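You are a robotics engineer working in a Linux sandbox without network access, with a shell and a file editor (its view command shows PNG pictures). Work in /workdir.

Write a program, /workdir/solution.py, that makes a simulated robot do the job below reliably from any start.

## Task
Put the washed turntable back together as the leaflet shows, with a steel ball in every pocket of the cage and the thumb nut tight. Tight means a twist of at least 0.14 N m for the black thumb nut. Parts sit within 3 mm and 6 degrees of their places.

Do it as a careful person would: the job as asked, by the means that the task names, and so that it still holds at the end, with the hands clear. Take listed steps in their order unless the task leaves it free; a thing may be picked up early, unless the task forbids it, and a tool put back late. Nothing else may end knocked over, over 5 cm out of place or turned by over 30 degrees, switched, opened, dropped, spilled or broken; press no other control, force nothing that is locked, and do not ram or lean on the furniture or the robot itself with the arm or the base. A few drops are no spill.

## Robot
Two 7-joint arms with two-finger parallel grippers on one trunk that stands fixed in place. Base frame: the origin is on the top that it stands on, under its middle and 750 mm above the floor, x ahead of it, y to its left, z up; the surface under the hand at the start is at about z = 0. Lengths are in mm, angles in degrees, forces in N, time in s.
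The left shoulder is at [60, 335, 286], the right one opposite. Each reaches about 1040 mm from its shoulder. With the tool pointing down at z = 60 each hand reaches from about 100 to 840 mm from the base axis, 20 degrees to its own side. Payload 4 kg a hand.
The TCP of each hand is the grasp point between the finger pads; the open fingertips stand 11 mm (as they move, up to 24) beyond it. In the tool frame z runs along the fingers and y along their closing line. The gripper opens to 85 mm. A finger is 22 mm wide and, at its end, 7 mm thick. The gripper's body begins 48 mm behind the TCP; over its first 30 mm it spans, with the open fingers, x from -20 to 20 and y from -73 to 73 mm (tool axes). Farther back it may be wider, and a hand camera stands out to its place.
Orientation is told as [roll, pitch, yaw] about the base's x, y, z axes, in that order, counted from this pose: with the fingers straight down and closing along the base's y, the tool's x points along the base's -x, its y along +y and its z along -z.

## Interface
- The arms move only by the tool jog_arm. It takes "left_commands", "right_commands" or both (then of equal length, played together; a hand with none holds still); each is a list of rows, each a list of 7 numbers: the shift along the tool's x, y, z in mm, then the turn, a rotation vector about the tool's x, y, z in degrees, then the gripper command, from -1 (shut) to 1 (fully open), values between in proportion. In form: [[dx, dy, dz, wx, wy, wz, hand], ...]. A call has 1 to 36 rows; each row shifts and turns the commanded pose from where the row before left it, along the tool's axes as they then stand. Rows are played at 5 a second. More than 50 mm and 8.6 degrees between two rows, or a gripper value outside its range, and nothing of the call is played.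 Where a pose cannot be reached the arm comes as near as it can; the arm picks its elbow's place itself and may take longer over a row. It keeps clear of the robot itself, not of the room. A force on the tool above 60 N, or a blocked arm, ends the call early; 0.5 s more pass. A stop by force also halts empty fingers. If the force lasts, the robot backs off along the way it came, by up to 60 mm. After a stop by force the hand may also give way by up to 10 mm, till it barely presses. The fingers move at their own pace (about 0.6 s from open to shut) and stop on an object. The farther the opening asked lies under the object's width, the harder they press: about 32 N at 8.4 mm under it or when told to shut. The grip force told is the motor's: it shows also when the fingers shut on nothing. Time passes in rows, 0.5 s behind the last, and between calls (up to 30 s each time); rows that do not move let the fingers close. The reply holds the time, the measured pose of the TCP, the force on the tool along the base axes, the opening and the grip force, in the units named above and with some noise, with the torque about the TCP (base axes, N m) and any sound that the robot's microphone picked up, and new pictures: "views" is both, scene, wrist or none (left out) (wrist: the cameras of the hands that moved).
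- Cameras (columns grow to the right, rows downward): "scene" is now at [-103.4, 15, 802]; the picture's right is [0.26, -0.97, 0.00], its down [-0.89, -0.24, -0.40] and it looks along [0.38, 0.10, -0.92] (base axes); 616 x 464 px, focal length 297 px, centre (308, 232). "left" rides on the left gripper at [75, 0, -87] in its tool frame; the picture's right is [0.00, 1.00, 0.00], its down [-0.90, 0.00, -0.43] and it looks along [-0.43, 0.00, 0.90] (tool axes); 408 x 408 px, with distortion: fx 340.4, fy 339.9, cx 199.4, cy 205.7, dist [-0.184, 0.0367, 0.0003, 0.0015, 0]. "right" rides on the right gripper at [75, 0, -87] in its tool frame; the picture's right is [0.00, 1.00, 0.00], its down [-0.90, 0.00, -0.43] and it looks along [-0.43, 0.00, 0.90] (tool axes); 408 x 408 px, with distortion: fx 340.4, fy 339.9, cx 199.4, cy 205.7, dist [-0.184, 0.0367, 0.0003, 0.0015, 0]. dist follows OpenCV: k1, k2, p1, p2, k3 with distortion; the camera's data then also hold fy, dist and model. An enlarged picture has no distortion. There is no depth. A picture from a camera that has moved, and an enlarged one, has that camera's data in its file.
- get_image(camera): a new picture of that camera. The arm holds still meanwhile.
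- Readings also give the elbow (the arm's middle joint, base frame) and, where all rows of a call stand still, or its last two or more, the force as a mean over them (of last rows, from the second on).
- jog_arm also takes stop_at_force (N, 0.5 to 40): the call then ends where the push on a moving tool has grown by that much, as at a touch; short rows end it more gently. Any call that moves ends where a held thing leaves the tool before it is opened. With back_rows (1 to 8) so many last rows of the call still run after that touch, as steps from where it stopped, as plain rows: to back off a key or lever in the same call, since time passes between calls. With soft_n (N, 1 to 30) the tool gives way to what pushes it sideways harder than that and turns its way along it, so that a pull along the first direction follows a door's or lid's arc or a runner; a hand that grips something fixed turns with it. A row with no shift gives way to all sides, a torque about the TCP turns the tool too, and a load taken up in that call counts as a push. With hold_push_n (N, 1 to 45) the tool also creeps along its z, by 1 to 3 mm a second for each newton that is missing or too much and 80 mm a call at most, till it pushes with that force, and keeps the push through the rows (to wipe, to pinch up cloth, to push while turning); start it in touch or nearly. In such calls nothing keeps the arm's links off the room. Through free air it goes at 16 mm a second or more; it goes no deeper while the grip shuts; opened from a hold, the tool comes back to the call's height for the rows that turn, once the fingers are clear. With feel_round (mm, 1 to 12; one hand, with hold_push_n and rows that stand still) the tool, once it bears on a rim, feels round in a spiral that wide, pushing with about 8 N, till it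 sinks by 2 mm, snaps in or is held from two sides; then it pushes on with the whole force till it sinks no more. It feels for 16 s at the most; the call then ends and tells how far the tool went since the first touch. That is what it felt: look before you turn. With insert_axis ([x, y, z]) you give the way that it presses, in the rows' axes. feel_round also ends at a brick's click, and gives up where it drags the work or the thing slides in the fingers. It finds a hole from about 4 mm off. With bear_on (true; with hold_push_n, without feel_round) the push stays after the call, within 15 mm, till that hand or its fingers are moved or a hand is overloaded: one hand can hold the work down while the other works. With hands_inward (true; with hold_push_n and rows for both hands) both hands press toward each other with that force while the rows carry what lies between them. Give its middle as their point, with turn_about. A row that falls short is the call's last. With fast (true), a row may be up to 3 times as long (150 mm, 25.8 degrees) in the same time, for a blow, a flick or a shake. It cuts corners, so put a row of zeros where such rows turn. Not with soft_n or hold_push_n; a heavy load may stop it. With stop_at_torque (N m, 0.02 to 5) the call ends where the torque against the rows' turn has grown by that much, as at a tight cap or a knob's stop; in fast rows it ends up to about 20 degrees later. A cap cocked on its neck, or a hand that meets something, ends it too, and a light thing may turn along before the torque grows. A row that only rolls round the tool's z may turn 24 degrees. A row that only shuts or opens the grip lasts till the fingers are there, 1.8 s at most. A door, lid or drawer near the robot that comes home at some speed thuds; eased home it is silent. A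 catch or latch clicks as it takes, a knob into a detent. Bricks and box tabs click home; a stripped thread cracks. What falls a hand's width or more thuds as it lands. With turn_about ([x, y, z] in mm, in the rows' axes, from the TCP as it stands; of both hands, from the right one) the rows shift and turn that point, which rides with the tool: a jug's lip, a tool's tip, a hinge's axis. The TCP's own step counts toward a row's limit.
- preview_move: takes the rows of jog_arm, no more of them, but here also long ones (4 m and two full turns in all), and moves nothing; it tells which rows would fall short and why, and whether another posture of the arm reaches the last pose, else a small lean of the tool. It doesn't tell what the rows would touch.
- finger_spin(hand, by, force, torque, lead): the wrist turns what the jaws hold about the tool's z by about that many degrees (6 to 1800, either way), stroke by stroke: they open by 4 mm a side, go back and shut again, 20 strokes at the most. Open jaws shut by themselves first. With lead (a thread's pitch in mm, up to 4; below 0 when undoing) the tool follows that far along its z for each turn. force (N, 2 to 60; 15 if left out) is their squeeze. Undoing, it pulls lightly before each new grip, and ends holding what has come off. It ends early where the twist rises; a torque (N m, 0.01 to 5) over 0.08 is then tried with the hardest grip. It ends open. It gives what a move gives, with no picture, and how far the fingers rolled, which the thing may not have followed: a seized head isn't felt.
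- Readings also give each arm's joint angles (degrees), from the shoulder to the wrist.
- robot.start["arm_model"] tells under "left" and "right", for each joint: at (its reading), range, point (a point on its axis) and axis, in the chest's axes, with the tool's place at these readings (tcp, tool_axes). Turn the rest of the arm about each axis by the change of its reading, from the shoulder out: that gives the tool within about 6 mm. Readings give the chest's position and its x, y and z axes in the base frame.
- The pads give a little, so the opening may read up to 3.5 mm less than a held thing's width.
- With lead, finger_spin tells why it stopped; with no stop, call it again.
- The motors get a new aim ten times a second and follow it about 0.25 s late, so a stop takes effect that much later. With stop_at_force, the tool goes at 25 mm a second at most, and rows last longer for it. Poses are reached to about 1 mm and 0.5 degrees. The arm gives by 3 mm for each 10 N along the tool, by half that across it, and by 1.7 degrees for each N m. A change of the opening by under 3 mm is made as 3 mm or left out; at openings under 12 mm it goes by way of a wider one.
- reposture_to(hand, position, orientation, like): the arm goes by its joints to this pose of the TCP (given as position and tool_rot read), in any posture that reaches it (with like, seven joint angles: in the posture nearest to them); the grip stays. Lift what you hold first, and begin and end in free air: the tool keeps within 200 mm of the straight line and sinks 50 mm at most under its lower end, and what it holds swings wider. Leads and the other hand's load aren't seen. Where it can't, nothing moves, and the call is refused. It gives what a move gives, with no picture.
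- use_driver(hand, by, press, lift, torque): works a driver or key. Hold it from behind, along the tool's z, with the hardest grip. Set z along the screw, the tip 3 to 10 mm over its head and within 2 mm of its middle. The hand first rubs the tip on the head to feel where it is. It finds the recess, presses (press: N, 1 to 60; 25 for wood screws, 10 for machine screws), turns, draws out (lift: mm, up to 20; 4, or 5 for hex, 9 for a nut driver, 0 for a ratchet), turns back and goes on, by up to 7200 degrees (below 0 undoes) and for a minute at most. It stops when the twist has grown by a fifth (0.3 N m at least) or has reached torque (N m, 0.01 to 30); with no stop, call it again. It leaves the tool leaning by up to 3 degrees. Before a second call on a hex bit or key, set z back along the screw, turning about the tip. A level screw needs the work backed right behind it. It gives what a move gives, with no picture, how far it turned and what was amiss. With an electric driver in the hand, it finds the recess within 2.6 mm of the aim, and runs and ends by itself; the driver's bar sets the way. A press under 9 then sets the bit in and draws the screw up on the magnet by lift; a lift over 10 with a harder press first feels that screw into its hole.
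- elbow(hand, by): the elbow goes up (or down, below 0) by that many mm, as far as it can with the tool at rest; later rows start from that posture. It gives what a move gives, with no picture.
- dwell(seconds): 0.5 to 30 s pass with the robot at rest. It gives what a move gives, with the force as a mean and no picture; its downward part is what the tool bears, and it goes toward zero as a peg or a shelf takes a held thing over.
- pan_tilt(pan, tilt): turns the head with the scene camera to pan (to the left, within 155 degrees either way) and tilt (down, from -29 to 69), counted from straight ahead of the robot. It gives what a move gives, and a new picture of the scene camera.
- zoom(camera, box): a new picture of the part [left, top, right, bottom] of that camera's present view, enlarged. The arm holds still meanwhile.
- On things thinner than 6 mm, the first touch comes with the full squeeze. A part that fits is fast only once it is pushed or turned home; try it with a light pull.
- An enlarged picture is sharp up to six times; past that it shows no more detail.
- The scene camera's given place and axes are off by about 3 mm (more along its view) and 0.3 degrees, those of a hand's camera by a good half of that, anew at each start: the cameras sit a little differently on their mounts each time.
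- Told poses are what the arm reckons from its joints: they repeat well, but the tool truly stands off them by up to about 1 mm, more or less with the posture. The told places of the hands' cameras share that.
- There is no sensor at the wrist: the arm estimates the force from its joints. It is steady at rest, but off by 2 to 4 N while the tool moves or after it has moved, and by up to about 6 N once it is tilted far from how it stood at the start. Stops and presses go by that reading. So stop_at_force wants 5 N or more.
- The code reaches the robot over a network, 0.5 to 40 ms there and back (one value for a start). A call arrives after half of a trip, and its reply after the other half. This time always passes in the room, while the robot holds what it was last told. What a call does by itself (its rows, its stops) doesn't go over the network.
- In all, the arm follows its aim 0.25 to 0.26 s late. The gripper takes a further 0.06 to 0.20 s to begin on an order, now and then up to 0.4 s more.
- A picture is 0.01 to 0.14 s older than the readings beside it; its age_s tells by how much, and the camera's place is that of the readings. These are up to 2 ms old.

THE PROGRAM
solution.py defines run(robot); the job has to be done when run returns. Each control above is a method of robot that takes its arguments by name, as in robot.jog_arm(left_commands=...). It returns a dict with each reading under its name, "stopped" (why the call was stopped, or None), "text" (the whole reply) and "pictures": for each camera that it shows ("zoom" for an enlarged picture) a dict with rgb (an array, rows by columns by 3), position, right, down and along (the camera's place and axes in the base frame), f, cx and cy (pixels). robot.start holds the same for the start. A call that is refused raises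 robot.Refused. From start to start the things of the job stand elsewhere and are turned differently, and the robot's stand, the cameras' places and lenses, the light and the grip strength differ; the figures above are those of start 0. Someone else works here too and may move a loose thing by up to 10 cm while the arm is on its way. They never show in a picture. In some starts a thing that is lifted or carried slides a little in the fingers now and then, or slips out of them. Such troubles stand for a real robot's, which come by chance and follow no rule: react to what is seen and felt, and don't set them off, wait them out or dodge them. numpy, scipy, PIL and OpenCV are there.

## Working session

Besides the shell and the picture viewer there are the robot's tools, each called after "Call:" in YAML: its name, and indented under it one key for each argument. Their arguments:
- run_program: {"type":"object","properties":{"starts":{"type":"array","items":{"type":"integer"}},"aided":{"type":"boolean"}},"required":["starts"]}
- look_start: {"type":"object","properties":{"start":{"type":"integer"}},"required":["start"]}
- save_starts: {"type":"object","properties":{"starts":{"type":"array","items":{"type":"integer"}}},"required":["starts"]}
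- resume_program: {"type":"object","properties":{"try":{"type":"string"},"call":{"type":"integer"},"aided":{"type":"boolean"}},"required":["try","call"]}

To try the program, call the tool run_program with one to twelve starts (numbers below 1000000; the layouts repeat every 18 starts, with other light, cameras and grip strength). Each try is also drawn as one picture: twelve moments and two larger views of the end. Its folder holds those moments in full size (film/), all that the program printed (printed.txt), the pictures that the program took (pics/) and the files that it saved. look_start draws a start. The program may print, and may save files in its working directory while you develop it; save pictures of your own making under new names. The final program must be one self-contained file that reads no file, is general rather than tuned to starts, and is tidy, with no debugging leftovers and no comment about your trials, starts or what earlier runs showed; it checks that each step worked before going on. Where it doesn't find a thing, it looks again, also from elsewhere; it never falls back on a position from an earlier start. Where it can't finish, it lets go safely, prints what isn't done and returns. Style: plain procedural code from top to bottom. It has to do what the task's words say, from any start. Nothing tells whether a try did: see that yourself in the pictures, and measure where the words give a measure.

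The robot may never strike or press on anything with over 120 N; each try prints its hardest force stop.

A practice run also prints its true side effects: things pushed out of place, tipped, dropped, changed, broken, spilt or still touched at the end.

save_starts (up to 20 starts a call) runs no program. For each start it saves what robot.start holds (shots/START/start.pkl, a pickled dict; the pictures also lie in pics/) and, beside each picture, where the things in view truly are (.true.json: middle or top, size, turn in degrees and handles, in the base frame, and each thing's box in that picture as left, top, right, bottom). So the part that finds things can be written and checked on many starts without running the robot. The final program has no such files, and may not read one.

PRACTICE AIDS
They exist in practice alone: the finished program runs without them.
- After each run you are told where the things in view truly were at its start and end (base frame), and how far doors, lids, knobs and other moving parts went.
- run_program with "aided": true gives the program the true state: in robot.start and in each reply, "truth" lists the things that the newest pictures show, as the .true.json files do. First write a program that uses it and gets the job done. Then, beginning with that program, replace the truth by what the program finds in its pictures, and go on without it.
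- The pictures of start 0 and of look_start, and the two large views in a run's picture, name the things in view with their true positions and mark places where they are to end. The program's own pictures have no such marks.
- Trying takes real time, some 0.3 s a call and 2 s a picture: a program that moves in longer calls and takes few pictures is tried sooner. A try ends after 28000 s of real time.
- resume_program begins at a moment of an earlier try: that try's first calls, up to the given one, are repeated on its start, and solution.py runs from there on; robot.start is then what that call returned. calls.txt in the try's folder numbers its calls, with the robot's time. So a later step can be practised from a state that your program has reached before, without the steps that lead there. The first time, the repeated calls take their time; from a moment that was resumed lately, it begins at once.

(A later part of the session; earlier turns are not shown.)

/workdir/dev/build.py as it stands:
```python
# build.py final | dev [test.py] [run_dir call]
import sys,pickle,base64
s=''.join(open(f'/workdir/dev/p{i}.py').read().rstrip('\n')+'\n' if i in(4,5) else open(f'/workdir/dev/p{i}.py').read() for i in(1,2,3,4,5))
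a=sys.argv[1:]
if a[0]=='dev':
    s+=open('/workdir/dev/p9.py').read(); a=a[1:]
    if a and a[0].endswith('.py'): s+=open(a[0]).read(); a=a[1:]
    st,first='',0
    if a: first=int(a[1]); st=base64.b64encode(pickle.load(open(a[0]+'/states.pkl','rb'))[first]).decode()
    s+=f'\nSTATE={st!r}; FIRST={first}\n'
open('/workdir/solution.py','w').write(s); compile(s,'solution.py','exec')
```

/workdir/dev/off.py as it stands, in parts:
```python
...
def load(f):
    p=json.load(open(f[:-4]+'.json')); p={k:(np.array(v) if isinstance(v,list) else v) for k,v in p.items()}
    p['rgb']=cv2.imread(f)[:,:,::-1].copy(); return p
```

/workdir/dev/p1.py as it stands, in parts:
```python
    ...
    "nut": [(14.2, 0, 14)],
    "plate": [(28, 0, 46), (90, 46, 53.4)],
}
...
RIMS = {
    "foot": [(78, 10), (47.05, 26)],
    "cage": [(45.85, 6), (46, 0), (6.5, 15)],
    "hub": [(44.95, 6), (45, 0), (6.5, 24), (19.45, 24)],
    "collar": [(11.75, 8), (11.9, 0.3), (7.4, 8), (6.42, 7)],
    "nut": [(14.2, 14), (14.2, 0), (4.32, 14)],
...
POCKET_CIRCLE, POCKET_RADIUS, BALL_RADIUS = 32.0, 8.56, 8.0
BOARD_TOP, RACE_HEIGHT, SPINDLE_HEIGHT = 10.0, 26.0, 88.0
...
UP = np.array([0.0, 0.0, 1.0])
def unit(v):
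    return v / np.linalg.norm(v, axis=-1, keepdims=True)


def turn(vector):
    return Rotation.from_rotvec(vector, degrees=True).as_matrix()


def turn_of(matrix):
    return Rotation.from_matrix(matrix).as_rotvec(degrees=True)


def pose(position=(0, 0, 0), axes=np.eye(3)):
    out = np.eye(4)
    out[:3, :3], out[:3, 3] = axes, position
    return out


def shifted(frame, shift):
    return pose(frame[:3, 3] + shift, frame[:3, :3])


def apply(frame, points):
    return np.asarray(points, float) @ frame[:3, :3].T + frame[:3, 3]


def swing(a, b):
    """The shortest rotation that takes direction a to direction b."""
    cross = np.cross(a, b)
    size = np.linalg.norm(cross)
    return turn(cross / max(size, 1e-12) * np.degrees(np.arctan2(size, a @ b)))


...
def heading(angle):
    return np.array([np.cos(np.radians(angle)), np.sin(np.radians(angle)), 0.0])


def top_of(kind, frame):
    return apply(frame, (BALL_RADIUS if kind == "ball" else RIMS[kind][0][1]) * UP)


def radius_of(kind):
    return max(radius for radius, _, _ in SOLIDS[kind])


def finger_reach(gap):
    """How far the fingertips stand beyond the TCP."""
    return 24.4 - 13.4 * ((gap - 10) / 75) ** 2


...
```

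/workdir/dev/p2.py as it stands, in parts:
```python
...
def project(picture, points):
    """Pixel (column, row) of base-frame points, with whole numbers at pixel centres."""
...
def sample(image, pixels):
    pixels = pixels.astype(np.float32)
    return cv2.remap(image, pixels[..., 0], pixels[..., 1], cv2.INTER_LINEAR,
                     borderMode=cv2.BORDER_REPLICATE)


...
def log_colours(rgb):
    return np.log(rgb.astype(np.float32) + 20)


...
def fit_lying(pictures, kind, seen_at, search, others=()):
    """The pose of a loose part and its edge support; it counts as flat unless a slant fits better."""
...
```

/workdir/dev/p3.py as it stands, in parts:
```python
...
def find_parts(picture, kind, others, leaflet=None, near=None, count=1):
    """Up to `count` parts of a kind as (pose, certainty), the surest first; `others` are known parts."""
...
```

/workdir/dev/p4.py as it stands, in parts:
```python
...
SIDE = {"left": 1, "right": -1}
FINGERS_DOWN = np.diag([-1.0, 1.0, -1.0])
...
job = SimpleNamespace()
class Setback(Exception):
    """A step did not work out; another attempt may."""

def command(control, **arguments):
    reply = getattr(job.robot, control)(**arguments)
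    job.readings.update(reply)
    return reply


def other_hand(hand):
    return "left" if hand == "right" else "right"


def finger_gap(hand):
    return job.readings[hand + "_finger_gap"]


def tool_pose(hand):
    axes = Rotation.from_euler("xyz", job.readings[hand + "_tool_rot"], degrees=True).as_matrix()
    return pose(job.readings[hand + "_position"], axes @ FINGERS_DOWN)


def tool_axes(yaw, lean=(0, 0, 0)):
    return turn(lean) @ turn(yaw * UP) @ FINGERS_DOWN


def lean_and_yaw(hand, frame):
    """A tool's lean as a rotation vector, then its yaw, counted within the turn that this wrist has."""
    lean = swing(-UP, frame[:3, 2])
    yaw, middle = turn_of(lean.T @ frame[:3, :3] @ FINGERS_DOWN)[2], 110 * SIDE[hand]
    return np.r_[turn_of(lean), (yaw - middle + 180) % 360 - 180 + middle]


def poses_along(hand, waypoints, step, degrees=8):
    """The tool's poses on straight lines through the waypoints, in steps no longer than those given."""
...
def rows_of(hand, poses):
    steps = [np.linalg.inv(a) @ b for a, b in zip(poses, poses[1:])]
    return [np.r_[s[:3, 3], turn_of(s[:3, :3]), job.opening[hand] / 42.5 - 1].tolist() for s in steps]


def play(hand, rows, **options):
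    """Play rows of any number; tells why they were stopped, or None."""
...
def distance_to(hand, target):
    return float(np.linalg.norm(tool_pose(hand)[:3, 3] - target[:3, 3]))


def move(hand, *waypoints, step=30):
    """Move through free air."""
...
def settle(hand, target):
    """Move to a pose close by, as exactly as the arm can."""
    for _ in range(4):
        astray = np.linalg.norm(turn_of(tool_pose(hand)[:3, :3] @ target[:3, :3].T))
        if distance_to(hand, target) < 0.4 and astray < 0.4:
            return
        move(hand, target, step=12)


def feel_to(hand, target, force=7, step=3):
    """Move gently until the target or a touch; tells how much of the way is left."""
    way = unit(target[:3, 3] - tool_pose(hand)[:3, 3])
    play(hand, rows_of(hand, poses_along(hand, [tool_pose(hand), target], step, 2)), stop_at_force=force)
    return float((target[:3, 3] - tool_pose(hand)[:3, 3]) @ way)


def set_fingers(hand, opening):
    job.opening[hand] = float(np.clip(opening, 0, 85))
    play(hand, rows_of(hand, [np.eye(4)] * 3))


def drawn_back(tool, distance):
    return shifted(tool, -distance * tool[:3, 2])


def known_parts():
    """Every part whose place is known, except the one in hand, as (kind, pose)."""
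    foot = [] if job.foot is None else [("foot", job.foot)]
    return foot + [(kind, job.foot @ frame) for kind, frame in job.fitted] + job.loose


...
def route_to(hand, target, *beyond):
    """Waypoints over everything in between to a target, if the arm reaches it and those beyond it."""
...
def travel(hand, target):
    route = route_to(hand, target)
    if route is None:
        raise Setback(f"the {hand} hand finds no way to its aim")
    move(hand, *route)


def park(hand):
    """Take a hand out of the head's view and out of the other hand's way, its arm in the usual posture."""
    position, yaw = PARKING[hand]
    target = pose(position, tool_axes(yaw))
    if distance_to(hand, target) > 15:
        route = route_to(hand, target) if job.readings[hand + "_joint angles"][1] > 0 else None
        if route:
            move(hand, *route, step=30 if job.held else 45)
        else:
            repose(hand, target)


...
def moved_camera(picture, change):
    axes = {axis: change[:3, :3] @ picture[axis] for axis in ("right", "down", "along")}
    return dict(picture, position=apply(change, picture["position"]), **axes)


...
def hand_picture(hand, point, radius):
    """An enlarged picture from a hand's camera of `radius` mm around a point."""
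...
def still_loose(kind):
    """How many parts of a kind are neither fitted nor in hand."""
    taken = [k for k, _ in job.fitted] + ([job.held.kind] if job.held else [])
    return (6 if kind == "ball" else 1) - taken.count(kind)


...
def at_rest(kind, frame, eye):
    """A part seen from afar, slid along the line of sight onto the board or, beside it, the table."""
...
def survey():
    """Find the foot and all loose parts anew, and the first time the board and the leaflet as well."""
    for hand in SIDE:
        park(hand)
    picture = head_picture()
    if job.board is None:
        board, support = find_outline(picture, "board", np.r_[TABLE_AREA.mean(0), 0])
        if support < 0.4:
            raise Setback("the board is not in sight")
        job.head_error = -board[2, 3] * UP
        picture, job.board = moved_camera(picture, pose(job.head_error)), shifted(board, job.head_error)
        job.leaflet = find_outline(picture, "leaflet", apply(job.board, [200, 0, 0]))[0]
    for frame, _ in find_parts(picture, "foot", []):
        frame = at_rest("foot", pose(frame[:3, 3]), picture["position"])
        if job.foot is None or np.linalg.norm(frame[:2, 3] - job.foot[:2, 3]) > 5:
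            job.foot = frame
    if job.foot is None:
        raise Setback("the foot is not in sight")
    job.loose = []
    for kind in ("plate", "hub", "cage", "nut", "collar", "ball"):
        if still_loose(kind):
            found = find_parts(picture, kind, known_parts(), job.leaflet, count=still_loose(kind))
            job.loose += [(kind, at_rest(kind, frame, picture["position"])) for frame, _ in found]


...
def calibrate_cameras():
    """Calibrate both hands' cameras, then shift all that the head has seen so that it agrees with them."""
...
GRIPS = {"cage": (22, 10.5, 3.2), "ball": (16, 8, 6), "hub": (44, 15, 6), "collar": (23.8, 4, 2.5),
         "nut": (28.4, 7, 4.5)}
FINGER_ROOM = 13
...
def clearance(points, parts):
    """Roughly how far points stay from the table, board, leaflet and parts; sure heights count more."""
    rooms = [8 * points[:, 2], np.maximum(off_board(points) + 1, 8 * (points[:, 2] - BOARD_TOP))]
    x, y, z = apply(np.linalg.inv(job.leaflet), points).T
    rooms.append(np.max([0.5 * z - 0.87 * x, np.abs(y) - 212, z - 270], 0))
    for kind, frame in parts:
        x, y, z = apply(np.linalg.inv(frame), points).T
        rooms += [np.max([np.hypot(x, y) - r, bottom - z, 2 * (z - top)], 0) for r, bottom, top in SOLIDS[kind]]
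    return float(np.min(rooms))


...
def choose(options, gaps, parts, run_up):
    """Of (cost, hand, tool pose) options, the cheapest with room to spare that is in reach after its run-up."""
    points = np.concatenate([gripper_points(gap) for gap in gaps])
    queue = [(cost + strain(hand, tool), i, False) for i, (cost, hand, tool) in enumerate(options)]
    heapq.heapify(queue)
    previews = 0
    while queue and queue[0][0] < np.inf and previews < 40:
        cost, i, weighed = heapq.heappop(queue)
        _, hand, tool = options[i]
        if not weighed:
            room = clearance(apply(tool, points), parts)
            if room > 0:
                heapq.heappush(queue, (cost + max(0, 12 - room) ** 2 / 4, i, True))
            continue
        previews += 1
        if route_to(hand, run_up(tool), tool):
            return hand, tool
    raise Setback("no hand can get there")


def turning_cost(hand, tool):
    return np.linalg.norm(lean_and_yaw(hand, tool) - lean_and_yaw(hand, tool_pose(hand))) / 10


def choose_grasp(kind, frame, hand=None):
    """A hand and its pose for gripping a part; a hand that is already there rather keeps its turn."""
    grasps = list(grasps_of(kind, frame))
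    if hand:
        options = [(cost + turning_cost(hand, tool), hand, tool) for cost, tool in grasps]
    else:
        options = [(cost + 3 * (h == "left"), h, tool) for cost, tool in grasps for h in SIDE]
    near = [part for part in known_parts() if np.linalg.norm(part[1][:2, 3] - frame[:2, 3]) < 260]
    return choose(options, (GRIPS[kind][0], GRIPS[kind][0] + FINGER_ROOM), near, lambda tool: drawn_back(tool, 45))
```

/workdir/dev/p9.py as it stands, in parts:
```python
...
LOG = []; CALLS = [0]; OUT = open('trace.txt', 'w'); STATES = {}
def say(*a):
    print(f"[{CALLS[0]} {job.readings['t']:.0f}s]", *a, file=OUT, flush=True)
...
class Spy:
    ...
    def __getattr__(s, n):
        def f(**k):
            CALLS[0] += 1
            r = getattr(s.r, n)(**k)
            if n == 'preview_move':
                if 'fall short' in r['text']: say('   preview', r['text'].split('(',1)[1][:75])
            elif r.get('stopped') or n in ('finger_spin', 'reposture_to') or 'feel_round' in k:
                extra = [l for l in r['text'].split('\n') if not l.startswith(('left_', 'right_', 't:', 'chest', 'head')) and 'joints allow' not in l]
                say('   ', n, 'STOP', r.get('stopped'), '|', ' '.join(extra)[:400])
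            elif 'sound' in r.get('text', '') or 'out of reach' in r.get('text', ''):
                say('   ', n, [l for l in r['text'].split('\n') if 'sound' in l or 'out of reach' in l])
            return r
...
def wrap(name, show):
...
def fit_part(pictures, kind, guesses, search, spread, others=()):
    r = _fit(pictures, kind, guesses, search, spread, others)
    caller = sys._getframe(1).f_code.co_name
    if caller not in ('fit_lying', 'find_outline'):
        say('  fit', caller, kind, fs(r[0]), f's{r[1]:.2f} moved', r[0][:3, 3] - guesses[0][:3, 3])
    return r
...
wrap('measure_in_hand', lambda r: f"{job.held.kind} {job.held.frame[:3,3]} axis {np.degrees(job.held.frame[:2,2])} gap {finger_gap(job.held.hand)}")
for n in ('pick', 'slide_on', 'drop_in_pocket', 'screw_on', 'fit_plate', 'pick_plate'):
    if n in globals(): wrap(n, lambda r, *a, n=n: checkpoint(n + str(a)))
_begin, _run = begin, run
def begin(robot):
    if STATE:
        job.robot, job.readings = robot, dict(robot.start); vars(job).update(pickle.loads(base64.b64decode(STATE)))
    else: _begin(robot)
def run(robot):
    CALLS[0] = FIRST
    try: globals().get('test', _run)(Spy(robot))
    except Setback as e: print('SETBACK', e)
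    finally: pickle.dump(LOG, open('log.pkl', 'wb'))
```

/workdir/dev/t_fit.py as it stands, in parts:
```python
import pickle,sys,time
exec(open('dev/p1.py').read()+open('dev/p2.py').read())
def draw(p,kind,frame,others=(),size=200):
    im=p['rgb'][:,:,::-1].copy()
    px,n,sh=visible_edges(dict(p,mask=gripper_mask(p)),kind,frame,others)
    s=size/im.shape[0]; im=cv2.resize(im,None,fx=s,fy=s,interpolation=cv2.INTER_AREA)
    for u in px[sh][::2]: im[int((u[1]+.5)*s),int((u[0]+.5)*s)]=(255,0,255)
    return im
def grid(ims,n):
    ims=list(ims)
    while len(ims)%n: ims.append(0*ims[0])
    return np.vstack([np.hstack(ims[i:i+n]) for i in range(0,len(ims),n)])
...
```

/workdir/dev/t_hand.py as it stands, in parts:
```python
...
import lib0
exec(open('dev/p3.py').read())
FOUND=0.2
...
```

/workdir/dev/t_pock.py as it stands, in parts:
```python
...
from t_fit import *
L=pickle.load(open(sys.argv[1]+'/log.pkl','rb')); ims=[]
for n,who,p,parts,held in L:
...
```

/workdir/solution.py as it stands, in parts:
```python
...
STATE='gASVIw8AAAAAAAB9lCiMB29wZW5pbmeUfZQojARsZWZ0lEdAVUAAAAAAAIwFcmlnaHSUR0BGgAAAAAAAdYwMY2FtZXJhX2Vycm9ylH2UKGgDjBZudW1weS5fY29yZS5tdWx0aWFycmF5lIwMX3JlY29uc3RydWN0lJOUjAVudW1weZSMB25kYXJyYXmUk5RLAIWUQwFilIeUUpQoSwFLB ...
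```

View /workdir/tmp/m.png

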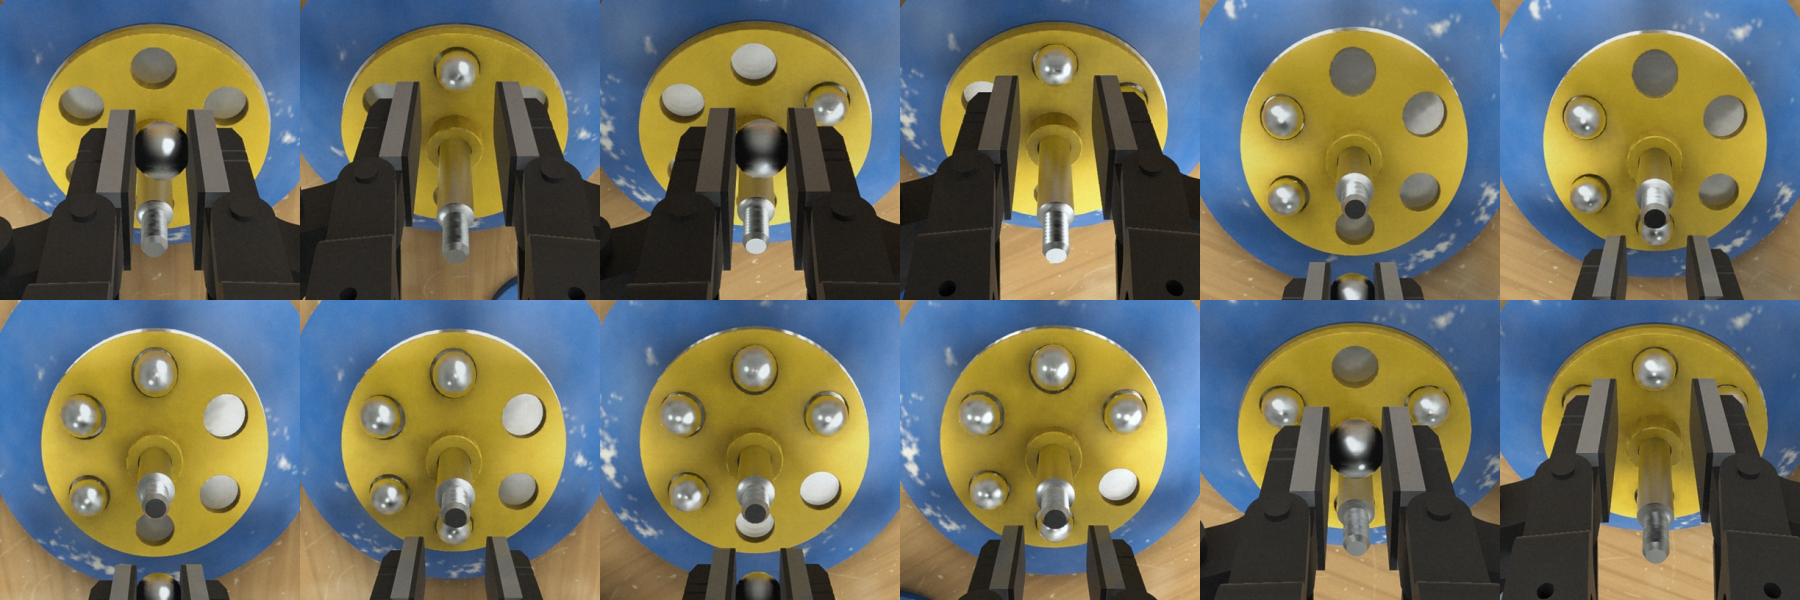

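```bash
cd /workdir && python3 - <<'E'
s=open('dev/p1.py').read()
s=s.replace('"plate": [(28, 0, 46), (90, 46, 53.4)]','"plate": [(28, 0, 44), (90, 44, 53.4)]')
open('dev/p1.py','w').write(s)

s=open('dev/p3.py').read()
s+='''

def pocket_filled(picture, pocket):
    """Whether a ball sits in a pocket: its edge mirrors the yellow cage all round, and its middle is grey."""
    middle = pocket + BALL_RADIUS * UP
    facing = pose(middle, swing(UP, unit(picture["position"] - middle)))
    rings = [[apply(facing, radius * heading(angle)) for angle in range(0, 360, 10)] for radius in (2, 3, 6.4, 7)]
    colours = sample(log_colours(picture["rgb"]), project(picture, rings))
    yellow = colours[..., 0] - colours[..., 2]
    return np.percentile(yellow[2:].max(0), 25) - np.median(yellow[:2]), np.median(yellow[:2]), np.std(colours[:2].mean(2))
'''
open('dev/p3.py','w').write(s)

s=open('dev/p4.py').read()
s=s.replace('''    for _ in range(4):
        astray = np.linalg.norm(turn_of(tool_pose(hand)[:3, :3] @ target[:3, :3].T))
        if distance_to(hand, target) < 0.4 and astray < 0.4:''','''    for _ in range(4):
        astray = np.linalg.norm(turn_of(tool_pose(hand)[:3, :3] @ target[:3, :3].T))
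        if distance_to(hand, target) < 0.6 and astray < 0.5:''')
s=s.replace('''    target = pose(position, tool_axes(yaw))
''','''    target = pose(position, tool_axes(yaw))
    if job.held and job.held.hand == hand and job.held.kind == "plate":
        target = pose((400, -150, 200), level_axes(15))
''')
s=s.replace('''def lean_and_yaw(''','''def level_axes(yaw, slope=0):
    """The tool on its side with one finger over the other, pointing to the left at yaw 0."""
    return turn(yaw * UP) @ turn([90 - slope, 0, 0]) @ FINGERS_DOWN


def lean_and_yaw(''')
s=s.replace('''         "nut": (28.4, 7, 4.5)}''','''         "nut": (28.4, 7, 4.5), "plate": (10, 49, 17)}''')
s=s.replace('''    for kind, frame in parts:
        x, y, z = apply(np.linalg.inv(frame), points).T
''','''    rooms += [np.linalg.norm(points[:, :2] - column, axis=1) - 60 for column in ((0, 0), (60, 335), (60, -335))]
    for kind, frame in parts:
        x, y, z = apply(np.linalg.inv(frame), points).T
''').replace('stay from the table, board, leaflet and parts;','stay from table, board, leaflet, robot and parts;')
s=s.replace('''        previews += 1
''','''        previews += 1
        park(other_hand(hand))
''')
s=s.replace('''            found = find_parts(picture, kind, known_parts(), job.leaflet, count=still_loose(kind))
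            job.loose += [(kind, at_rest(kind, frame, picture["position"])) for frame, _ in found]
''','''            mistaken = [frame for k, frame in job.mistaken if k == kind]
            found = find_parts(picture, kind, known_parts(), job.leaflet, count=still_loose(kind) + len(mistaken))
            found = [at_rest(kind, frame, picture["position"]) for frame, _ in found]
            found = [frame for frame in found if all(apart(frame, wrong) > 5 for wrong in mistaken)]
            job.loose += [(kind, frame) for frame in found[:still_loose(kind)]]


def search(kind):
    """Look for a part that the head does not see, with the hands' cameras all over the table."""
    for y, x in product(range(-340, 600, 170), (460, 290, 120)):
        spot = np.array([x, y, BOARD_TOP])
        try:
            hand = hover(spot, 20, 170, SIDE)
        except Setback:
            continue
        picture = hand_picture(hand, spot, 300)
        for frame, _ in find_parts(picture, kind, known_parts(), job.leaflet, near=spot):
            return at_rest(kind, frame, picture["position"])
    raise Unfinished(f"no {kind} can be found")
''')
s=s.replace('np.linalg.norm(frame[:2, 3] - job.foot[:2, 3]) > 5','apart(frame, job.foot) > 5').replace('np.linalg.norm(part[1][:2, 3] - frame[:2, 3]) < 260','apart(part[1], frame) < 260')
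s=s.replace('''def command(control''','''class Unfinished(Exception):
    """The job cannot be done."""


def command(control''')
s=s.replace('''def choose_grasp(''','''def hover(point, beyond, height, hands, yaws=range(0, 360, 30)):
    """Take one of the hands `height` over a point and `beyond` past it as its camera looks; tells which."""
    tools = [pose(point + tool_axes(yaw) @ [-beyond, 0, -height], tool_axes(yaw)) for yaw in yaws]
    options = [(turning_cost(hand, tool) / 2 + distance_to(hand, tool) / 100, hand, tool) for hand in hands for tool in tools]
    hand, target = choose(options, [85], [], lambda tool: tool)
    job.opening[hand] = 85.0
    travel(hand, target)
    return hand


def choose_grasp(''')
open('dev/p4.py','w').write(s)

s=open('dev/p1.py').read()
s=s.replace('def apply(','''def apart(a, b):
    """The level distance between two poses."""
    return float(np.linalg.norm(a[:2, 3] - b[:2, 3]))


def apply(''')
open('dev/p1.py','w').write(s)
E
cat > dev/p5.py <<'E'


# ---------------------------------------------------------------- picking a part up

def take_from_list(kind):
    """The pose of a loose part of this kind, which from now on no longer counts as an obstacle."""
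    for i, (listed, frame) in enumerate(job.loose):
        if listed == kind:
            return job.loose.pop(i)[1]
    return search(kind)


def look_closely(hand, kind, frame, grasp):
    """Measure a loose part from two places, the second one close over the grasp."""
    routes = (route_to(hand, shifted(grasp, aside * grasp[:3, 1] + rise * UP))
              for aside, rise in ((60, 110), (-60, 110), (0, 110), (0, 70)))
    route = next(filter(None, routes), None)
    if route is None:
        raise Setback(f"the {hand} hand finds no way to the {kind}")
    job.opening[hand] = 85.0
    move(hand, *route)
    first = hand_picture(hand, top_of(kind, frame), radius_of(kind) + 35)
    found = [seen for seen, _ in find_parts(first, kind, known_parts(), near=frame[:3, 3]) if apart(seen, frame) < 30]
    if not found:
        job.mistaken.append((kind, frame))
        raise Setback(f"the {kind} is not where it was")
    frame = at_rest(kind, found[0], first["position"])
    travel(hand, drawn_back(choose_grasp(kind, frame, hand)[1], 30 + radius_of(kind)))
    second = hand_picture(hand, top_of(kind, frame), radius_of(kind) + 12)
    frame, support = fit_lying([first, second], kind, top_of(kind, frame), 4, known_parts())
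    if support < 0.55:
        raise Setback(f"the {kind} is not where it was")
    return frame


def held_part():
    return job.held.kind, tool_pose(job.held.hand) @ job.held.frame


def check_grip():
    """Make sure that the part is still between the fingers."""
    hand, kind = job.held.hand, job.held.kind
    if not -4.5 < finger_gap(hand) - GRIPS[kind][0] < 2.5:
        job.held = None
        set_fingers(hand, max(finger_gap(hand), GRIPS[kind][0]) + FINGER_ROOM)
        raise Setback(f"the {kind} is not in the fingers")


def measure_in_hand():
    """See how the part sits in the fingers now; it may have slid or swung since it was gripped."""
    check_grip()
    kind, expected = held_part()
    picture = hand_picture(job.held.hand, top_of(kind, expected), radius_of(kind) + 10)
    spin = 20 if kind == "cage" else 0.01
    spread = (1, 1, 1, 0.01, 0.01, 0.01) if kind == "ball" else (2, 2, 2, 4, 4, spin)
    frame, support = fit_part([picture], kind, [expected], 4, spread)
    if support < 0.7:
        guesses = [picture["tool"] @ pose((0, 0, slid), turn([0, swung, 0])) for slid in (0, 3, 6)
                   for swung in ((0,) if kind == "ball" else range(-30, 31, 10))]
        gripped = pose(apply(job.held.frame, GRIPS[kind][1] * UP))
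        guesses = [picture["tool"] @ gripped @ np.linalg.inv(picture["tool"]) @ guess @ np.linalg.inv(gripped)
                   @ job.held.frame for guess in guesses]
        frame, support = max((frame, support), fit_part([picture], kind, guesses, 7, spread), key=lambda fit: fit[1])
    if support > 0.45:
        job.held.frame = np.linalg.inv(picture["tool"]) @ frame


def pick(kind):
    """Take up a loose part of this kind and lift it a little."""
    frame, width = take_from_list(kind), GRIPS[kind][0]
    hand, grasp = choose_grasp(kind, frame)
    frame = look_closely(hand, kind, frame, grasp)
    grasp = choose_grasp(kind, frame, hand)[1]
    job.opening[hand] = width + FINGER_ROOM
    move(hand, drawn_back(grasp, 40))
    settle(hand, drawn_back(grasp, 22))
    if feel_to(hand, grasp) > 2.5:
        move(hand, drawn_back(grasp, 45))
        raise Setback(f"the fingers met something on their way to the {kind}")
    set_fingers(hand, width - 9)
    in_hand = np.linalg.inv(tool_pose(hand)) @ frame
    in_hand[1, 3] -= apply(in_hand, GRIPS[kind][1] * UP)[1]
    job.held = SimpleNamespace(hand=hand, kind=kind, frame=in_hand, taken_at=tool_pose(hand))
    check_grip()
    move(hand, shifted(tool_pose(hand), 18 * UP), step=6)
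    measure_in_hand()


# ---------------------------------------------------------------- checking what is on the foot

ORDER = ["cage"] + 6 * ["ball"] + ["hub", "collar", "nut", "plate"]
# The height of each part's underside over the foot's once it is in its place.
SEATS = {"cage": 26, "ball": 26, "hub": 42, "collar": 66, "nut": 74.6, "plate": 48}
THREAD_START = 82.2


def on_spindle(height):
    return job.foot[:3, 3] + height * UP


def in_the_way(of):
    """The parts that may hide something of another one."""
    return [part for part in known_parts() + ([held_part()] if job.held else []) if part[0] != of]


def measure_foot(hand):
    """Measure the foot's place anew, past whatever a hand holds."""
    picture = hand_picture(hand, on_spindle(15), 100)
    frame, support = fit_part([picture], "foot", [job.foot], 10, (10, 10, 0.3, 0.1, 0.1, 0.01), in_the_way("foot"))
    if support < 0.5:
        raise Setback("the foot is not where it was")
    job.foot = pose([*frame[:2, 3], job.foot[2, 3]])


def measure_cage(hand):
    """Measure how the cage lies on the foot, if it does; gives the picture."""
    picture = hand_picture(hand, on_spindle(SEATS["cage"] + 6), 55)
    guesses = [pose(on_spindle(SEATS["cage"]), turn(spin * UP)) for spin in range(0, 60, 6)]
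    frame, support = fit_part([picture], "cage", guesses, 2, (1, 1, 2, 1, 1, 20), in_the_way("cage"))
    if support < 0.6 or np.linalg.norm(frame[:3, 3] - on_spindle(SEATS["cage"])) > 2.5:
        raise Setback("the cage is not on the foot")
    job.fitted[:1] = [("cage", pose([*(frame - job.foot)[:2, 3], SEATS["cage"]], turn(turn_of(frame[:3, :3]) * UP)))]
    return picture


def pockets():
    return apply(job.foot @ job.fitted[0][1], [POCKET_CIRCLE * heading(60 * i) for i in range(6)])


def height_on_spindle(hand, kind, highest):
    """The height over the foot's underside at which a part is seen on the spindle, or None."""
    picture = hand_picture(hand, on_spindle(SEATS[kind] + RIMS[kind][0][1]), radius_of(kind) + 12)
    guesses = [pose(on_spindle(height)) for height in np.arange(SEATS[kind], highest + 0.1, 2)]
    frame, support = fit_part([picture], kind, guesses, 0, (0.3, 0.3, 3, 1, 1, 0.01), in_the_way(kind))
    return frame[2, 3] - job.foot[2, 3] if support > 0.6 and apart(frame, job.foot) < 2 else None


def inspect(hands):
    """Look at the foot and note whether the part that was due is in its place now."""
    kind = ORDER[len(job.fitted)]
    hand = hover(on_spindle(0), *((45, 165) if kind in ("cage", "ball") else (0, 150)), hands)
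    measure_foot(hand)
    if kind in ("cage", "ball"):
        picture = measure_cage(hand)
        job.fitted[1:] = [("ball", pose(pocket - job.foot[:3, 3])) for pocket in pockets()
                          if pocket_filled(picture, pocket)[0] > 0.15]
        return
    highest = THREAD_START + 1 if kind == "nut" else SEATS[kind] + 2
    height = height_on_spindle(hand, kind, highest)
    if height is not None and SEATS[kind] - 2.5 < height < highest + 0.5:
        job.fitted.append((kind, pose(height * UP)))


# ---------------------------------------------------------------- cage, balls, hub, collar and nut

def tool_for(point, axes):
    """The tool's pose, turned about as given, that stands the held part upright on a point."""
    axes = swing(axes @ job.held.frame[:3, 2], UP) @ axes
    return pose(point - axes @ job.held.frame[:3, 3], axes)


def let_go():
    """Open the fingers a little and draw them up and away."""
    hand, kind, job.held = job.held.hand, job.held.kind, None
    set_fingers(hand, GRIPS[kind][0] + 7)
    move(hand, shifted(tool_pose(hand), 25 * UP), step=8)


def slide_on(kind):
    """Slide the held part down the spindle: the nut to where its thread starts, the others to their seats."""
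    hand, height = job.held.hand, THREAD_START if kind == "nut" else SEATS[kind]
    tools = [tool_for(on_spindle(SPINDLE_HEIGHT + 14), tool_axes(yaw)) for yaw in range(0, 360, 20)]
    over = choose([(turning_cost(hand, tool) / 5, hand, tool) for tool in tools], [GRIPS[kind][0]], [],
                  lambda tool: tool)[1]
    travel(hand, over)
    measure_in_hand()
    measure_foot(hand)
    settle(hand, tool_for(on_spindle(SPINDLE_HEIGHT + 4), over[:3, :3]))
    seat = tool_for(on_spindle(height - 0.5), over[:3, :3])
    left = feel_to(hand, seat, force=8, step=2)
    if left > 3.5 and job.held:
        play(hand, rows_of(hand, [np.eye(4)] * 3), hold_push_n=8, feel_round=3,
             insert_axis=(-tool_pose(hand)[2, :3]).tolist())
        left = feel_to(hand, shifted(tool_pose(hand), (seat - tool_pose(hand))[2, 3] * UP), force=12, step=2)
    if left > 3.5:
        raise Setback(f"the {kind} does not go down the spindle")
    let_go()


def tools_at(pocket):
    """The two poses that hold the ball in a pocket, the fingers along the ring of pockets and just over the cage."""
    outward = np.degrees(np.arctan2(*(pocket - job.foot[:3, 3])[1::-1]))
    tips = np.r_[job.held.frame[:2, 3], finger_reach(GRIPS["ball"][0])]
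    return [pose(pocket + 7.5 * UP - tool_axes(yaw) @ tips, tool_axes(yaw)) for yaw in (outward, outward + 180)]


def drop_in_pocket():
    """Lower the held ball into an empty pocket."""
    hand, balls = job.held.hand, [frame[:3, 3] + job.foot[:3, 3] for _, frame in job.fitted[1:]]
    pocket = next(p for p in pockets() if all(np.linalg.norm(p - ball) > 14 for ball in balls))
    target = choose([(0, hand, tool) for tool in tools_at(pocket)], [GRIPS["ball"][0]], [],
                    lambda tool: drawn_back(tool, 72))[1]
    travel(hand, drawn_back(target, 72))
    measure_in_hand()
    measure_foot(hand)
    measure_cage(hand)
    pocket = min(pockets(), key=lambda p: np.linalg.norm(p - pocket))
    target = min(tools_at(pocket), key=lambda tool: turning_cost(hand, tool))
    move(hand, drawn_back(target, 60), drawn_back(target, 18), step=12)
    settle(hand, drawn_back(target, 15))
    if feel_to(hand, target) > 3:
        raise Setback("the fingers met something over the pocket")
    let_go()


def over_nut(hand, height):
    """Put the open fingers around the nut, the tool on the spindle's axis."""
    _, middle, depth = GRIPS["nut"]
    around = pose(on_spindle(height + middle - depth + finger_reach(GRIPS["nut"][0])), tool_axes(80 * SIDE[hand]))
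    job.opening[hand] = GRIPS["nut"][0] + FINGER_ROOM
    travel(hand, drawn_back(around, 30))
    measure_foot(hand)
    around[:2, 3] = job.foot[:2, 3]
    settle(hand, drawn_back(around, 16))
    if feel_to(hand, around) > 3:
        raise Setback("the fingers met something on their way to the nut")


def twist_of_roll(hand):
    """Roll the tool on by a few small steps in the tightening way; gives the mean twist of the later ones."""
    twists = []
    for _ in range(9):
        rolled = pose(axes=turn(2 * UP))
        play(hand, rows_of(hand, [np.eye(4)] + [rolled] * 3))
        twists.append(job.readings[hand + "_ft_torque"][2])
    return float(np.mean(twists[3:]))


def tighten():
    """Run the nut down its thread, then turn it on with the hardest grip and measure the twist."""
    hand = hover(on_spindle(0), 0, 150, SIDE)
    measure_foot(hand)
    over_nut(hand, job.fitted[-1][1][2, 3])
    for _ in range(5):
        if command("finger_spin", hand=hand, by=1200, lead=1.25, torque=0.2, force=15)["stopped"]:
            break
    move(hand, shifted(tool_pose(hand), 35 * UP), step=10)
    hover(on_spindle(0), 0, 150, [hand])
    measure_foot(hand)
    height = height_on_spindle(hand, "nut", THREAD_START + 1)
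    if height is None:
        job.fitted.pop()
        raise Setback("the nut is not on the spindle")
    job.fitted[-1] = ("nut", pose(height * UP))
    if height > SEATS["nut"] + 2:
        raise Setback("the nut has not run down its thread")
    over_nut(hand, SEATS["nut"])
    idle = twist_of_roll(hand)
    set_fingers(hand, 0)
    job.twist = twist_of_roll(hand) - idle
    set_fingers(hand, GRIPS["nut"][0] + FINGER_ROOM)
    move(hand, shifted(tool_pose(hand), 35 * UP), step=10)


# ---------------------------------------------------------------- the plate

PINCH_OPENING = 36


def level_back(tool, distance):
    return shifted(tool, -distance * unit(tool[:3, 2] * [1, 1, 0]))


def pinch_of(frame, axes):
    """The tool's pose that takes the plate by its rim, one finger over it and one under it."""
    _, height, depth = GRIPS["plate"]
    middle = frame[:3, 3] + height * UP - (radius_of("plate") - depth) * unit(axes[:, 2] * [1, 1, 0])
    return pose(middle - (finger_reach(PINCH_OPENING) - depth) * axes[:, 2], axes)


def pick_plate():
    """Pinch the plate's rim with the right hand, sloping just enough to clear the board, and lift it level."""
    frame = take_from_list("plate")
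    options = [(slope + abs(yaw + 25) / 5, "right", pinch_of(frame, level_axes(yaw, slope)))
               for yaw in range(-80, 31, 5) for slope in (16, 22)]
    hand, grasp = choose(options, [PINCH_OPENING], known_parts(), lambda tool: level_back(tool, 60))
    job.opening[hand] = PINCH_OPENING
    travel(hand, shifted(level_back(grasp, 60), 110 * UP))
    picture = hand_picture(hand, top_of("plate", frame), 115)
    frame, support = fit_part([picture], "plate", [frame], 12, (10, 10, 1, 0.3, 0.3, 0.01), known_parts())
    if support < 0.4:
        raise Setback("the plate is not where it was")
    grasp = pinch_of(frame, grasp[:3, :3])
    if feel_to(hand, level_back(grasp, 55), step=5) > 4:
        raise Setback("the hand met something beside the plate")
    settle(hand, level_back(grasp, 45))
    if feel_to(hand, grasp) > 8:
        move(hand, level_back(grasp, 55), step=8)
        raise Setback("the fingers met something on their way to the plate")
    set_fingers(hand, 0)
    if finger_gap(hand) < 6:
        set_fingers(hand, PINCH_OPENING)
        move(hand, level_back(grasp, 55), step=8)
        raise Setback("the plate is not in the fingers")
    level = pose(tool_pose(hand)[:3, 3], level_axes(lean_and_yaw(hand, grasp)[3]))
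    in_hand = np.linalg.inv(level) @ pose([*frame[:2, 3], level[2, 3] - GRIPS["plate"][1]])
    job.held = SimpleNamespace(hand=hand, kind="plate", frame=in_hand, taken_at=grasp)
    move(hand, *poses_along(hand, [tool_pose(hand), shifted(level, 35 * UP)], 4, 2)[1:])
    check_grip()


def watch_plate(expected):
    """The plate's pose near where it is expected, and the edge support, as the left hand's camera sees it."""
    picture = hand_picture("left", top_of("plate", expected), 115)
    return fit_part([picture], "plate", [expected], 20, (10, 10, 3, 3, 3, 0.01))


def watch_from_above():
    """Take the left hand to where it sees the plate's top and, past its rim, the foot."""
    for yaw in (210, 180, 240, 150, 0, 30):
        route = route_to("left", pose(on_spindle(300) + 95 * tool_axes(yaw)[:, 0], tool_axes(yaw)))
        if route:
            job.opening["left"] = 85.0
            return move("left", *route)
    raise Setback("the left hand cannot get over the plate")


def release_plate():
    hand, job.held = job.held.hand, None
    set_fingers(hand, 26)
    move(hand, level_back(tool_pose(hand), 60), step=8)


def put_plate_on():
    """Lower the plate's socket over the nut and the hub's boss, while the left hand's camera watches."""
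    hand = job.held.hand
    tools = [tool_for(on_spindle(SPINDLE_HEIGHT + 14), level_axes(yaw)) for yaw in range(-30, 46, 5)]
    options = [(abs(lean_and_yaw(hand, tool)[3] - 10) / 5, hand, shifted(tool, -54 * UP)) for tool in tools]
    over = shifted(choose(options, [10], [], lambda tool: shifted(tool, 54 * UP))[1], 54 * UP)
    travel(hand, over)
    check_grip()
    watch_from_above()
    for height in (SPINDLE_HEIGHT + 8, SPINDLE_HEIGHT + 4):
        frame, support = watch_plate(held_part()[1])
        if support < 0.5:
            raise Setback("the plate is not seen in the hand")
        job.held.frame = np.linalg.inv(tool_pose(hand)) @ frame
        measure_foot("left")
        settle(hand, tool_for(on_spindle(height), over[:3, :3]))
    seat = tool_for(on_spindle(SEATS["plate"] - 1), over[:3, :3])
    if feel_to(hand, seat, force=8, step=2) > 5:
        raise Setback("the plate does not go down over the hub")
    release_plate()
    frame, support = watch_plate(pose(on_spindle(SEATS["plate"])))
    job.fitted.append(("plate", np.linalg.inv(job.foot) @ frame))


# ---------------------------------------------------------------- the whole job

def begin(robot):
    job.robot, job.readings = robot, dict(robot.start)
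    job.opening = {hand: 85.0 for hand in SIDE}
    job.lens = {hand: moved_camera(robot.start["pictures"][hand], np.linalg.inv(tool_pose(hand))) for hand in SIDE}
    job.camera_error, job.head_error = {hand: np.zeros(6) for hand in SIDE}, np.zeros(3)
    job.foot = job.board = job.leaflet = job.held = None
    job.fitted, job.loose, job.mistaken = [], [], []
    job.calibrated, job.unsure, job.twist = False, True, 0.0


def take_stock():
    """At the start and after a setback: see what is in hand, what lies about and what is on the foot."""
    if job.held:
        check_grip()
    survey()
    if not job.calibrated:
        calibrate_cameras()
        job.calibrated = True
    job.unsure = False


def next_step():
    kind = ORDER[len(job.fitted)]
    if kind == "plate" and job.twist < 0.16:
        return tighten()
    if kind == "plate":
        if not job.held:
            pick_plate()
        return put_plate_on()
    if not job.held:
        pick(kind)
    hand = job.held.hand
    if kind == "ball":
        drop_in_pocket()
    else:
        slide_on(kind)
    count = len(job.fitted)
    inspect([hand])
    if len(job.fitted) <= count:
        raise Setback(f"the {kind} is not in its place")


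def run(robot):
    begin(robot)
    setbacks = 0
    while len(job.fitted) < len(ORDER) and setbacks < 4:
        try:
            if job.unsure:
                take_stock()
            next_step()
        except (Setback, robot.Refused) as reason:
            print("Setback:", reason)
            setbacks, job.unsure = setbacks + 1, True
    for hand in SIDE:
        park(hand)
    print("twist", job.twist, [kind for kind, _ in job.fitted][7:])
E
python3 - <<'E'
s=open('/workdir/dev/p9.py').read()
s=s.replace("for n in ('pick', 'slide_on', 'drop_in_pocket', 'screw_on', 'fit_plate', 'pick_plate'):","""_pf = pocket_filled
PF = []
def pocket_filled(p, k):
    r = _pf(p, k); PF.append(r)
    if len(PF) % 6 == 0: say('  pockets', np.round(np.array(PF[-6:]).T, 2).tolist())
    return r
wrap('twist_of_roll', lambda r, h: f'{r:.2f}')
wrap('height_on_spindle', lambda r, h, k, m: f'{k} {r}')
wrap('over_nut', lambda r, *a: 'ok'); wrap('move', lambda *a, **k: ''); wrap('check_grip', lambda r: '')
for n in ('pick', 'next_step', 'pick_plate'):""")
s=s.replace("except Setback as e: print('SETBACK', e)","except Setback as e: print('SETBACK', e)")
s=s.replace("vars(job).update(pickle.loads(base64.b64decode(STATE)))","_begin(robot) if 0 else None; vars(job).update(dict(mistaken=[], calibrated=True, unsure=False, twist=0.0) | pickle.loads(base64.b64decode(STATE)))")
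open('/workdir/dev/p9.py','w').write(s)
E
cat > dev/x2.py <<'E'
def test(robot):
    global begin
    b=begin
    def begin(r):
        b(r); job.held=None; job.fitted.append(('nut',pose(74.6*UP))); job.opening['right']=45; job.twist=.3
    _run(robot)
E
python3 dev/build.py dev dev/x2.py runs/013_start15 401
```

```text
(no output)
```

Call:
resume_program:
  try: "013_start15"
  call: 401

```text
start 15: the program ran to its end; ended at 594 s after 63 calls; force stops 0; side effects: none; picture: runs/018_start15/film.png
truly, at the start (base frame, mm): turntable foot middle [346.0, 49.0, 54.0], turned -90.0 degrees; yellow ball cage middle [198.0, 289.0, 17.0], turned 54.0 degrees; steel ball middle [276.0, -200.0, 18.0], turned 29.0 degrees; steel ball middle [435.0, -288.0, 18.0], turned -70.0 degrees; steel ball middle [187.0, -68.0, 18.0], turned -12.0 degrees; steel ball middle [505.0, -192.0, 18.0], turned -114.0 degrees; steel ball middle [357.0, -287.0, 18.0], turned -170.0 degrees; turntable hub middle [411.0, -111.0, 22.0], turned -90.0 degrees; brass collar middle [324.0, -170.0, 14.0], turned 177.0 degrees; white turntable plate middle [391.0, 405.0, 37.0], turned 88.0 degrees; black thumb nut middle [452.0, -238.0, 17.0], turned -95.0 degrees; turntable leaflet middle [620.0, 30.0, 133.0], turned -90.0 degrees; turntable ware board middle [346.0, 49.0, 6.0], turned -90.0 degrees
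truly, at the end (base frame, mm): turntable foot middle [346.0, 49.0, 54.0], turned -90.0 degrees; white turntable plate middle [345.0, 49.0, 85.0], turned 122.0 degrees
Setback: the plate does not go down over the hub
twist 0.3 ['hub', 'collar', 'nut', 'plate']
```

```bash
cd /workdir && cut -c1-250 runs/018_start15/trace.txt | tail -40
```

```text
[402 517s] choose right [358.  334.1  60.6] [ 67.1 -31.3   0.  -25. ]
[405 524s]   fit pick_plate plate [391.1 404.4   9.7] t0.2 s0.99 moved [-0.2 -0.9 -0.3]
[406 529s] feel_to left -0.5 err [ 0.4  0.2 -0.5] right [335.0, 283.6, 59.8] [73.9, 0.0, -24.9] F[1.7, -1.5, 0.6] T[0.11, -0.04, 0.35] gap 36.4/0.1 J[85, 69, 25, 117, -3, -74, 66]
[410 532s] settle err [ 0.2  0.8 -0.2]
[411 535s] feel_to left 0.7 err [-0.7 -0.4 -0.4] right [357.2, 332.8, 59.9] [73.9, 0.0, -25.0] F[0.9, -3.3, -1.4] T[0.59, -0.02, 0.03] gap 36.4/0.0 J[84, 69, 25, 106, -2, -65, 66]
[413 539s] pick_plate CHECKPOINT 413 pick_plate()
[414 539s] choose right [359.  -25.9 107. ] [88.6 15.6  0.  10. ]
[419 548s]   fit watch_plate plate [345.1  53.4 110.1] t1.0 s0.90 moved [-1.6  4.6 -0.4]
[420 548s]   fit measure_foot foot [345.2  48.6  10. ] t0.0 s0.99 moved [-1.2 -0.4  0. ]
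[421 549s] settle err [-0.2 -0.1 -0.2]
[422 549s]   fit watch_plate plate [345.2  48.4 105.7] t0.3 s0.89 moved [0.3 0.1 0.1]
[423 549s]   fit measure_foot foot [346.9  50.4  10. ] t0.0 s0.95 moved [ 1.7  1.8 -0. ]
[427 552s] settle err [ 0.5  0.4 -0.6]
[428 552s]     jog_arm STOP stopped in row 19 (right hand): the force on the tool changed by as much as was asked; the commanded pose now lies on the row's line, as far along as the tool got | stopped in row 19 (right hand): the force on the tool cha
[428 556s] feel_to left 13.6 err [-0.6  0.1 13.6] right [359.3, -29.8, 119.0] [90.5, -0.9, 10.1] F[-0.8, -0.4, 0.2] T[-0.73, -0.05, 0.01] gap 10.0/41.3 J[6, 70, 9, 118, 98, -98, 100]
[428 556s] next_step SETBACK the plate does not go down over the hub
[445 565s] survey foot [346.9  50.4  10. ]  CHECKPOINT 445 survey
[446 565s] choose right [359.9 -29.9 106.4] [89.2 15.7  0.  11.1]
[451 573s]   fit watch_plate plate [347.5  50.1 112.4] t0.4 s0.89 moved [ 0.3 -0.4  0. ]
[452 573s]   fit measure_foot foot [345.2  48.5  10. ] t0.0 s0.99 moved [-1.7 -1.8  0. ]
[453 574s] settle err [ 0.   0.3 -0.1]
[454 574s]   fit watch_plate plate [344.9  49.1 106.2] t0.4 s0.89 moved [-0.2  0.1 -0.1]
[455 574s]   fit measure_foot foot [346.8  50.2  10. ] t0.0 s0.95 moved [ 1.6  1.6 -0. ]
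[456 575s] settle err [ 0.4 -0.1 -0.3]
[457 580s] feel_to left 1.5 err [-1.5 -0.1  1.5] right [358.2, -30.0, 106.7] [90.8, -1.2, 10.0] F[0.5, -0.2, 3.5] T[-0.85, -0.02, 0.07] gap 10.0/40.7 J[-2, 72, -1, 116, 101, -88, 100]
[460 583s]   fit watch_plate plate [345.   49.2  57.9] t1.1 s0.99 moved [-1.8 -1.  -0.1]
[460 583s] next_step CHECKPOINT 460 next_step()
```

```bash
cd /workdir && cat > dev/t_log.py <<'E'
# t_log.py run kind size cols call...   draws the last logged fit of those calls
import sys,pickle,re; sys.path.insert(0,'dev')
from t_fit import *
run,size,cols=sys.argv[1],int(sys.argv[2]),int(sys.argv[3])
L={n:(who,p,parts,held) for n,who,p,parts,held in pickle.load(open(run+'/log.pkl','rb'))}
ims=[]
for n in map(int,sys.argv[4:]):
    who,p,parts,held=L[n]; p=dict(p,rgb=cv2.imdecode(p['rgb'],1)); im=cv2.resize(p['rgb'][:,:,::-1],(size,size),interpolation=cv2.INTER_AREA)
    for k,f in p.get('fits',[])[-1:]: im=draw(p,k,f,p.get('others',()),size=size)
    cv2.putText(im,f'{n} {who}',(2,12),0,.4,(255,0,255),1); ims.append(im)
cv2.imwrite('tmp/m.png',grid(ims,cols))
E
python3 - <<'E'
s=open('/workdir/dev/p9.py').read()
s=s.replace("""    caller = sys._getframe(1).f_code.co_name
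""","""    caller = sys._getframe(1).f_code.co_name
    if LOG and 'tool' in pictures[-1]: LOG[-1][2].setdefault('fits', []).append((kind, r[0])); LOG[-1][2]['others'] = list(others)
""").replace("say('   ', n, 'STOP', r.get('stopped'), '|', ' '.join(extra)[:400])","say('   ', n, 'STOP', ' '.join(extra).replace('the force on the tool changed by as much as was asked; the commanded pose now lies on the row', 'FORCE')[:260].split(\"'s line\")[0], [l for l in extra if 'sound' in l])")
open('/workdir/dev/p9.py','w').write(s)
E
python3 dev/t_log.py runs/018_start15 380 4 405 420 423 460
```

```text
(no output)
```

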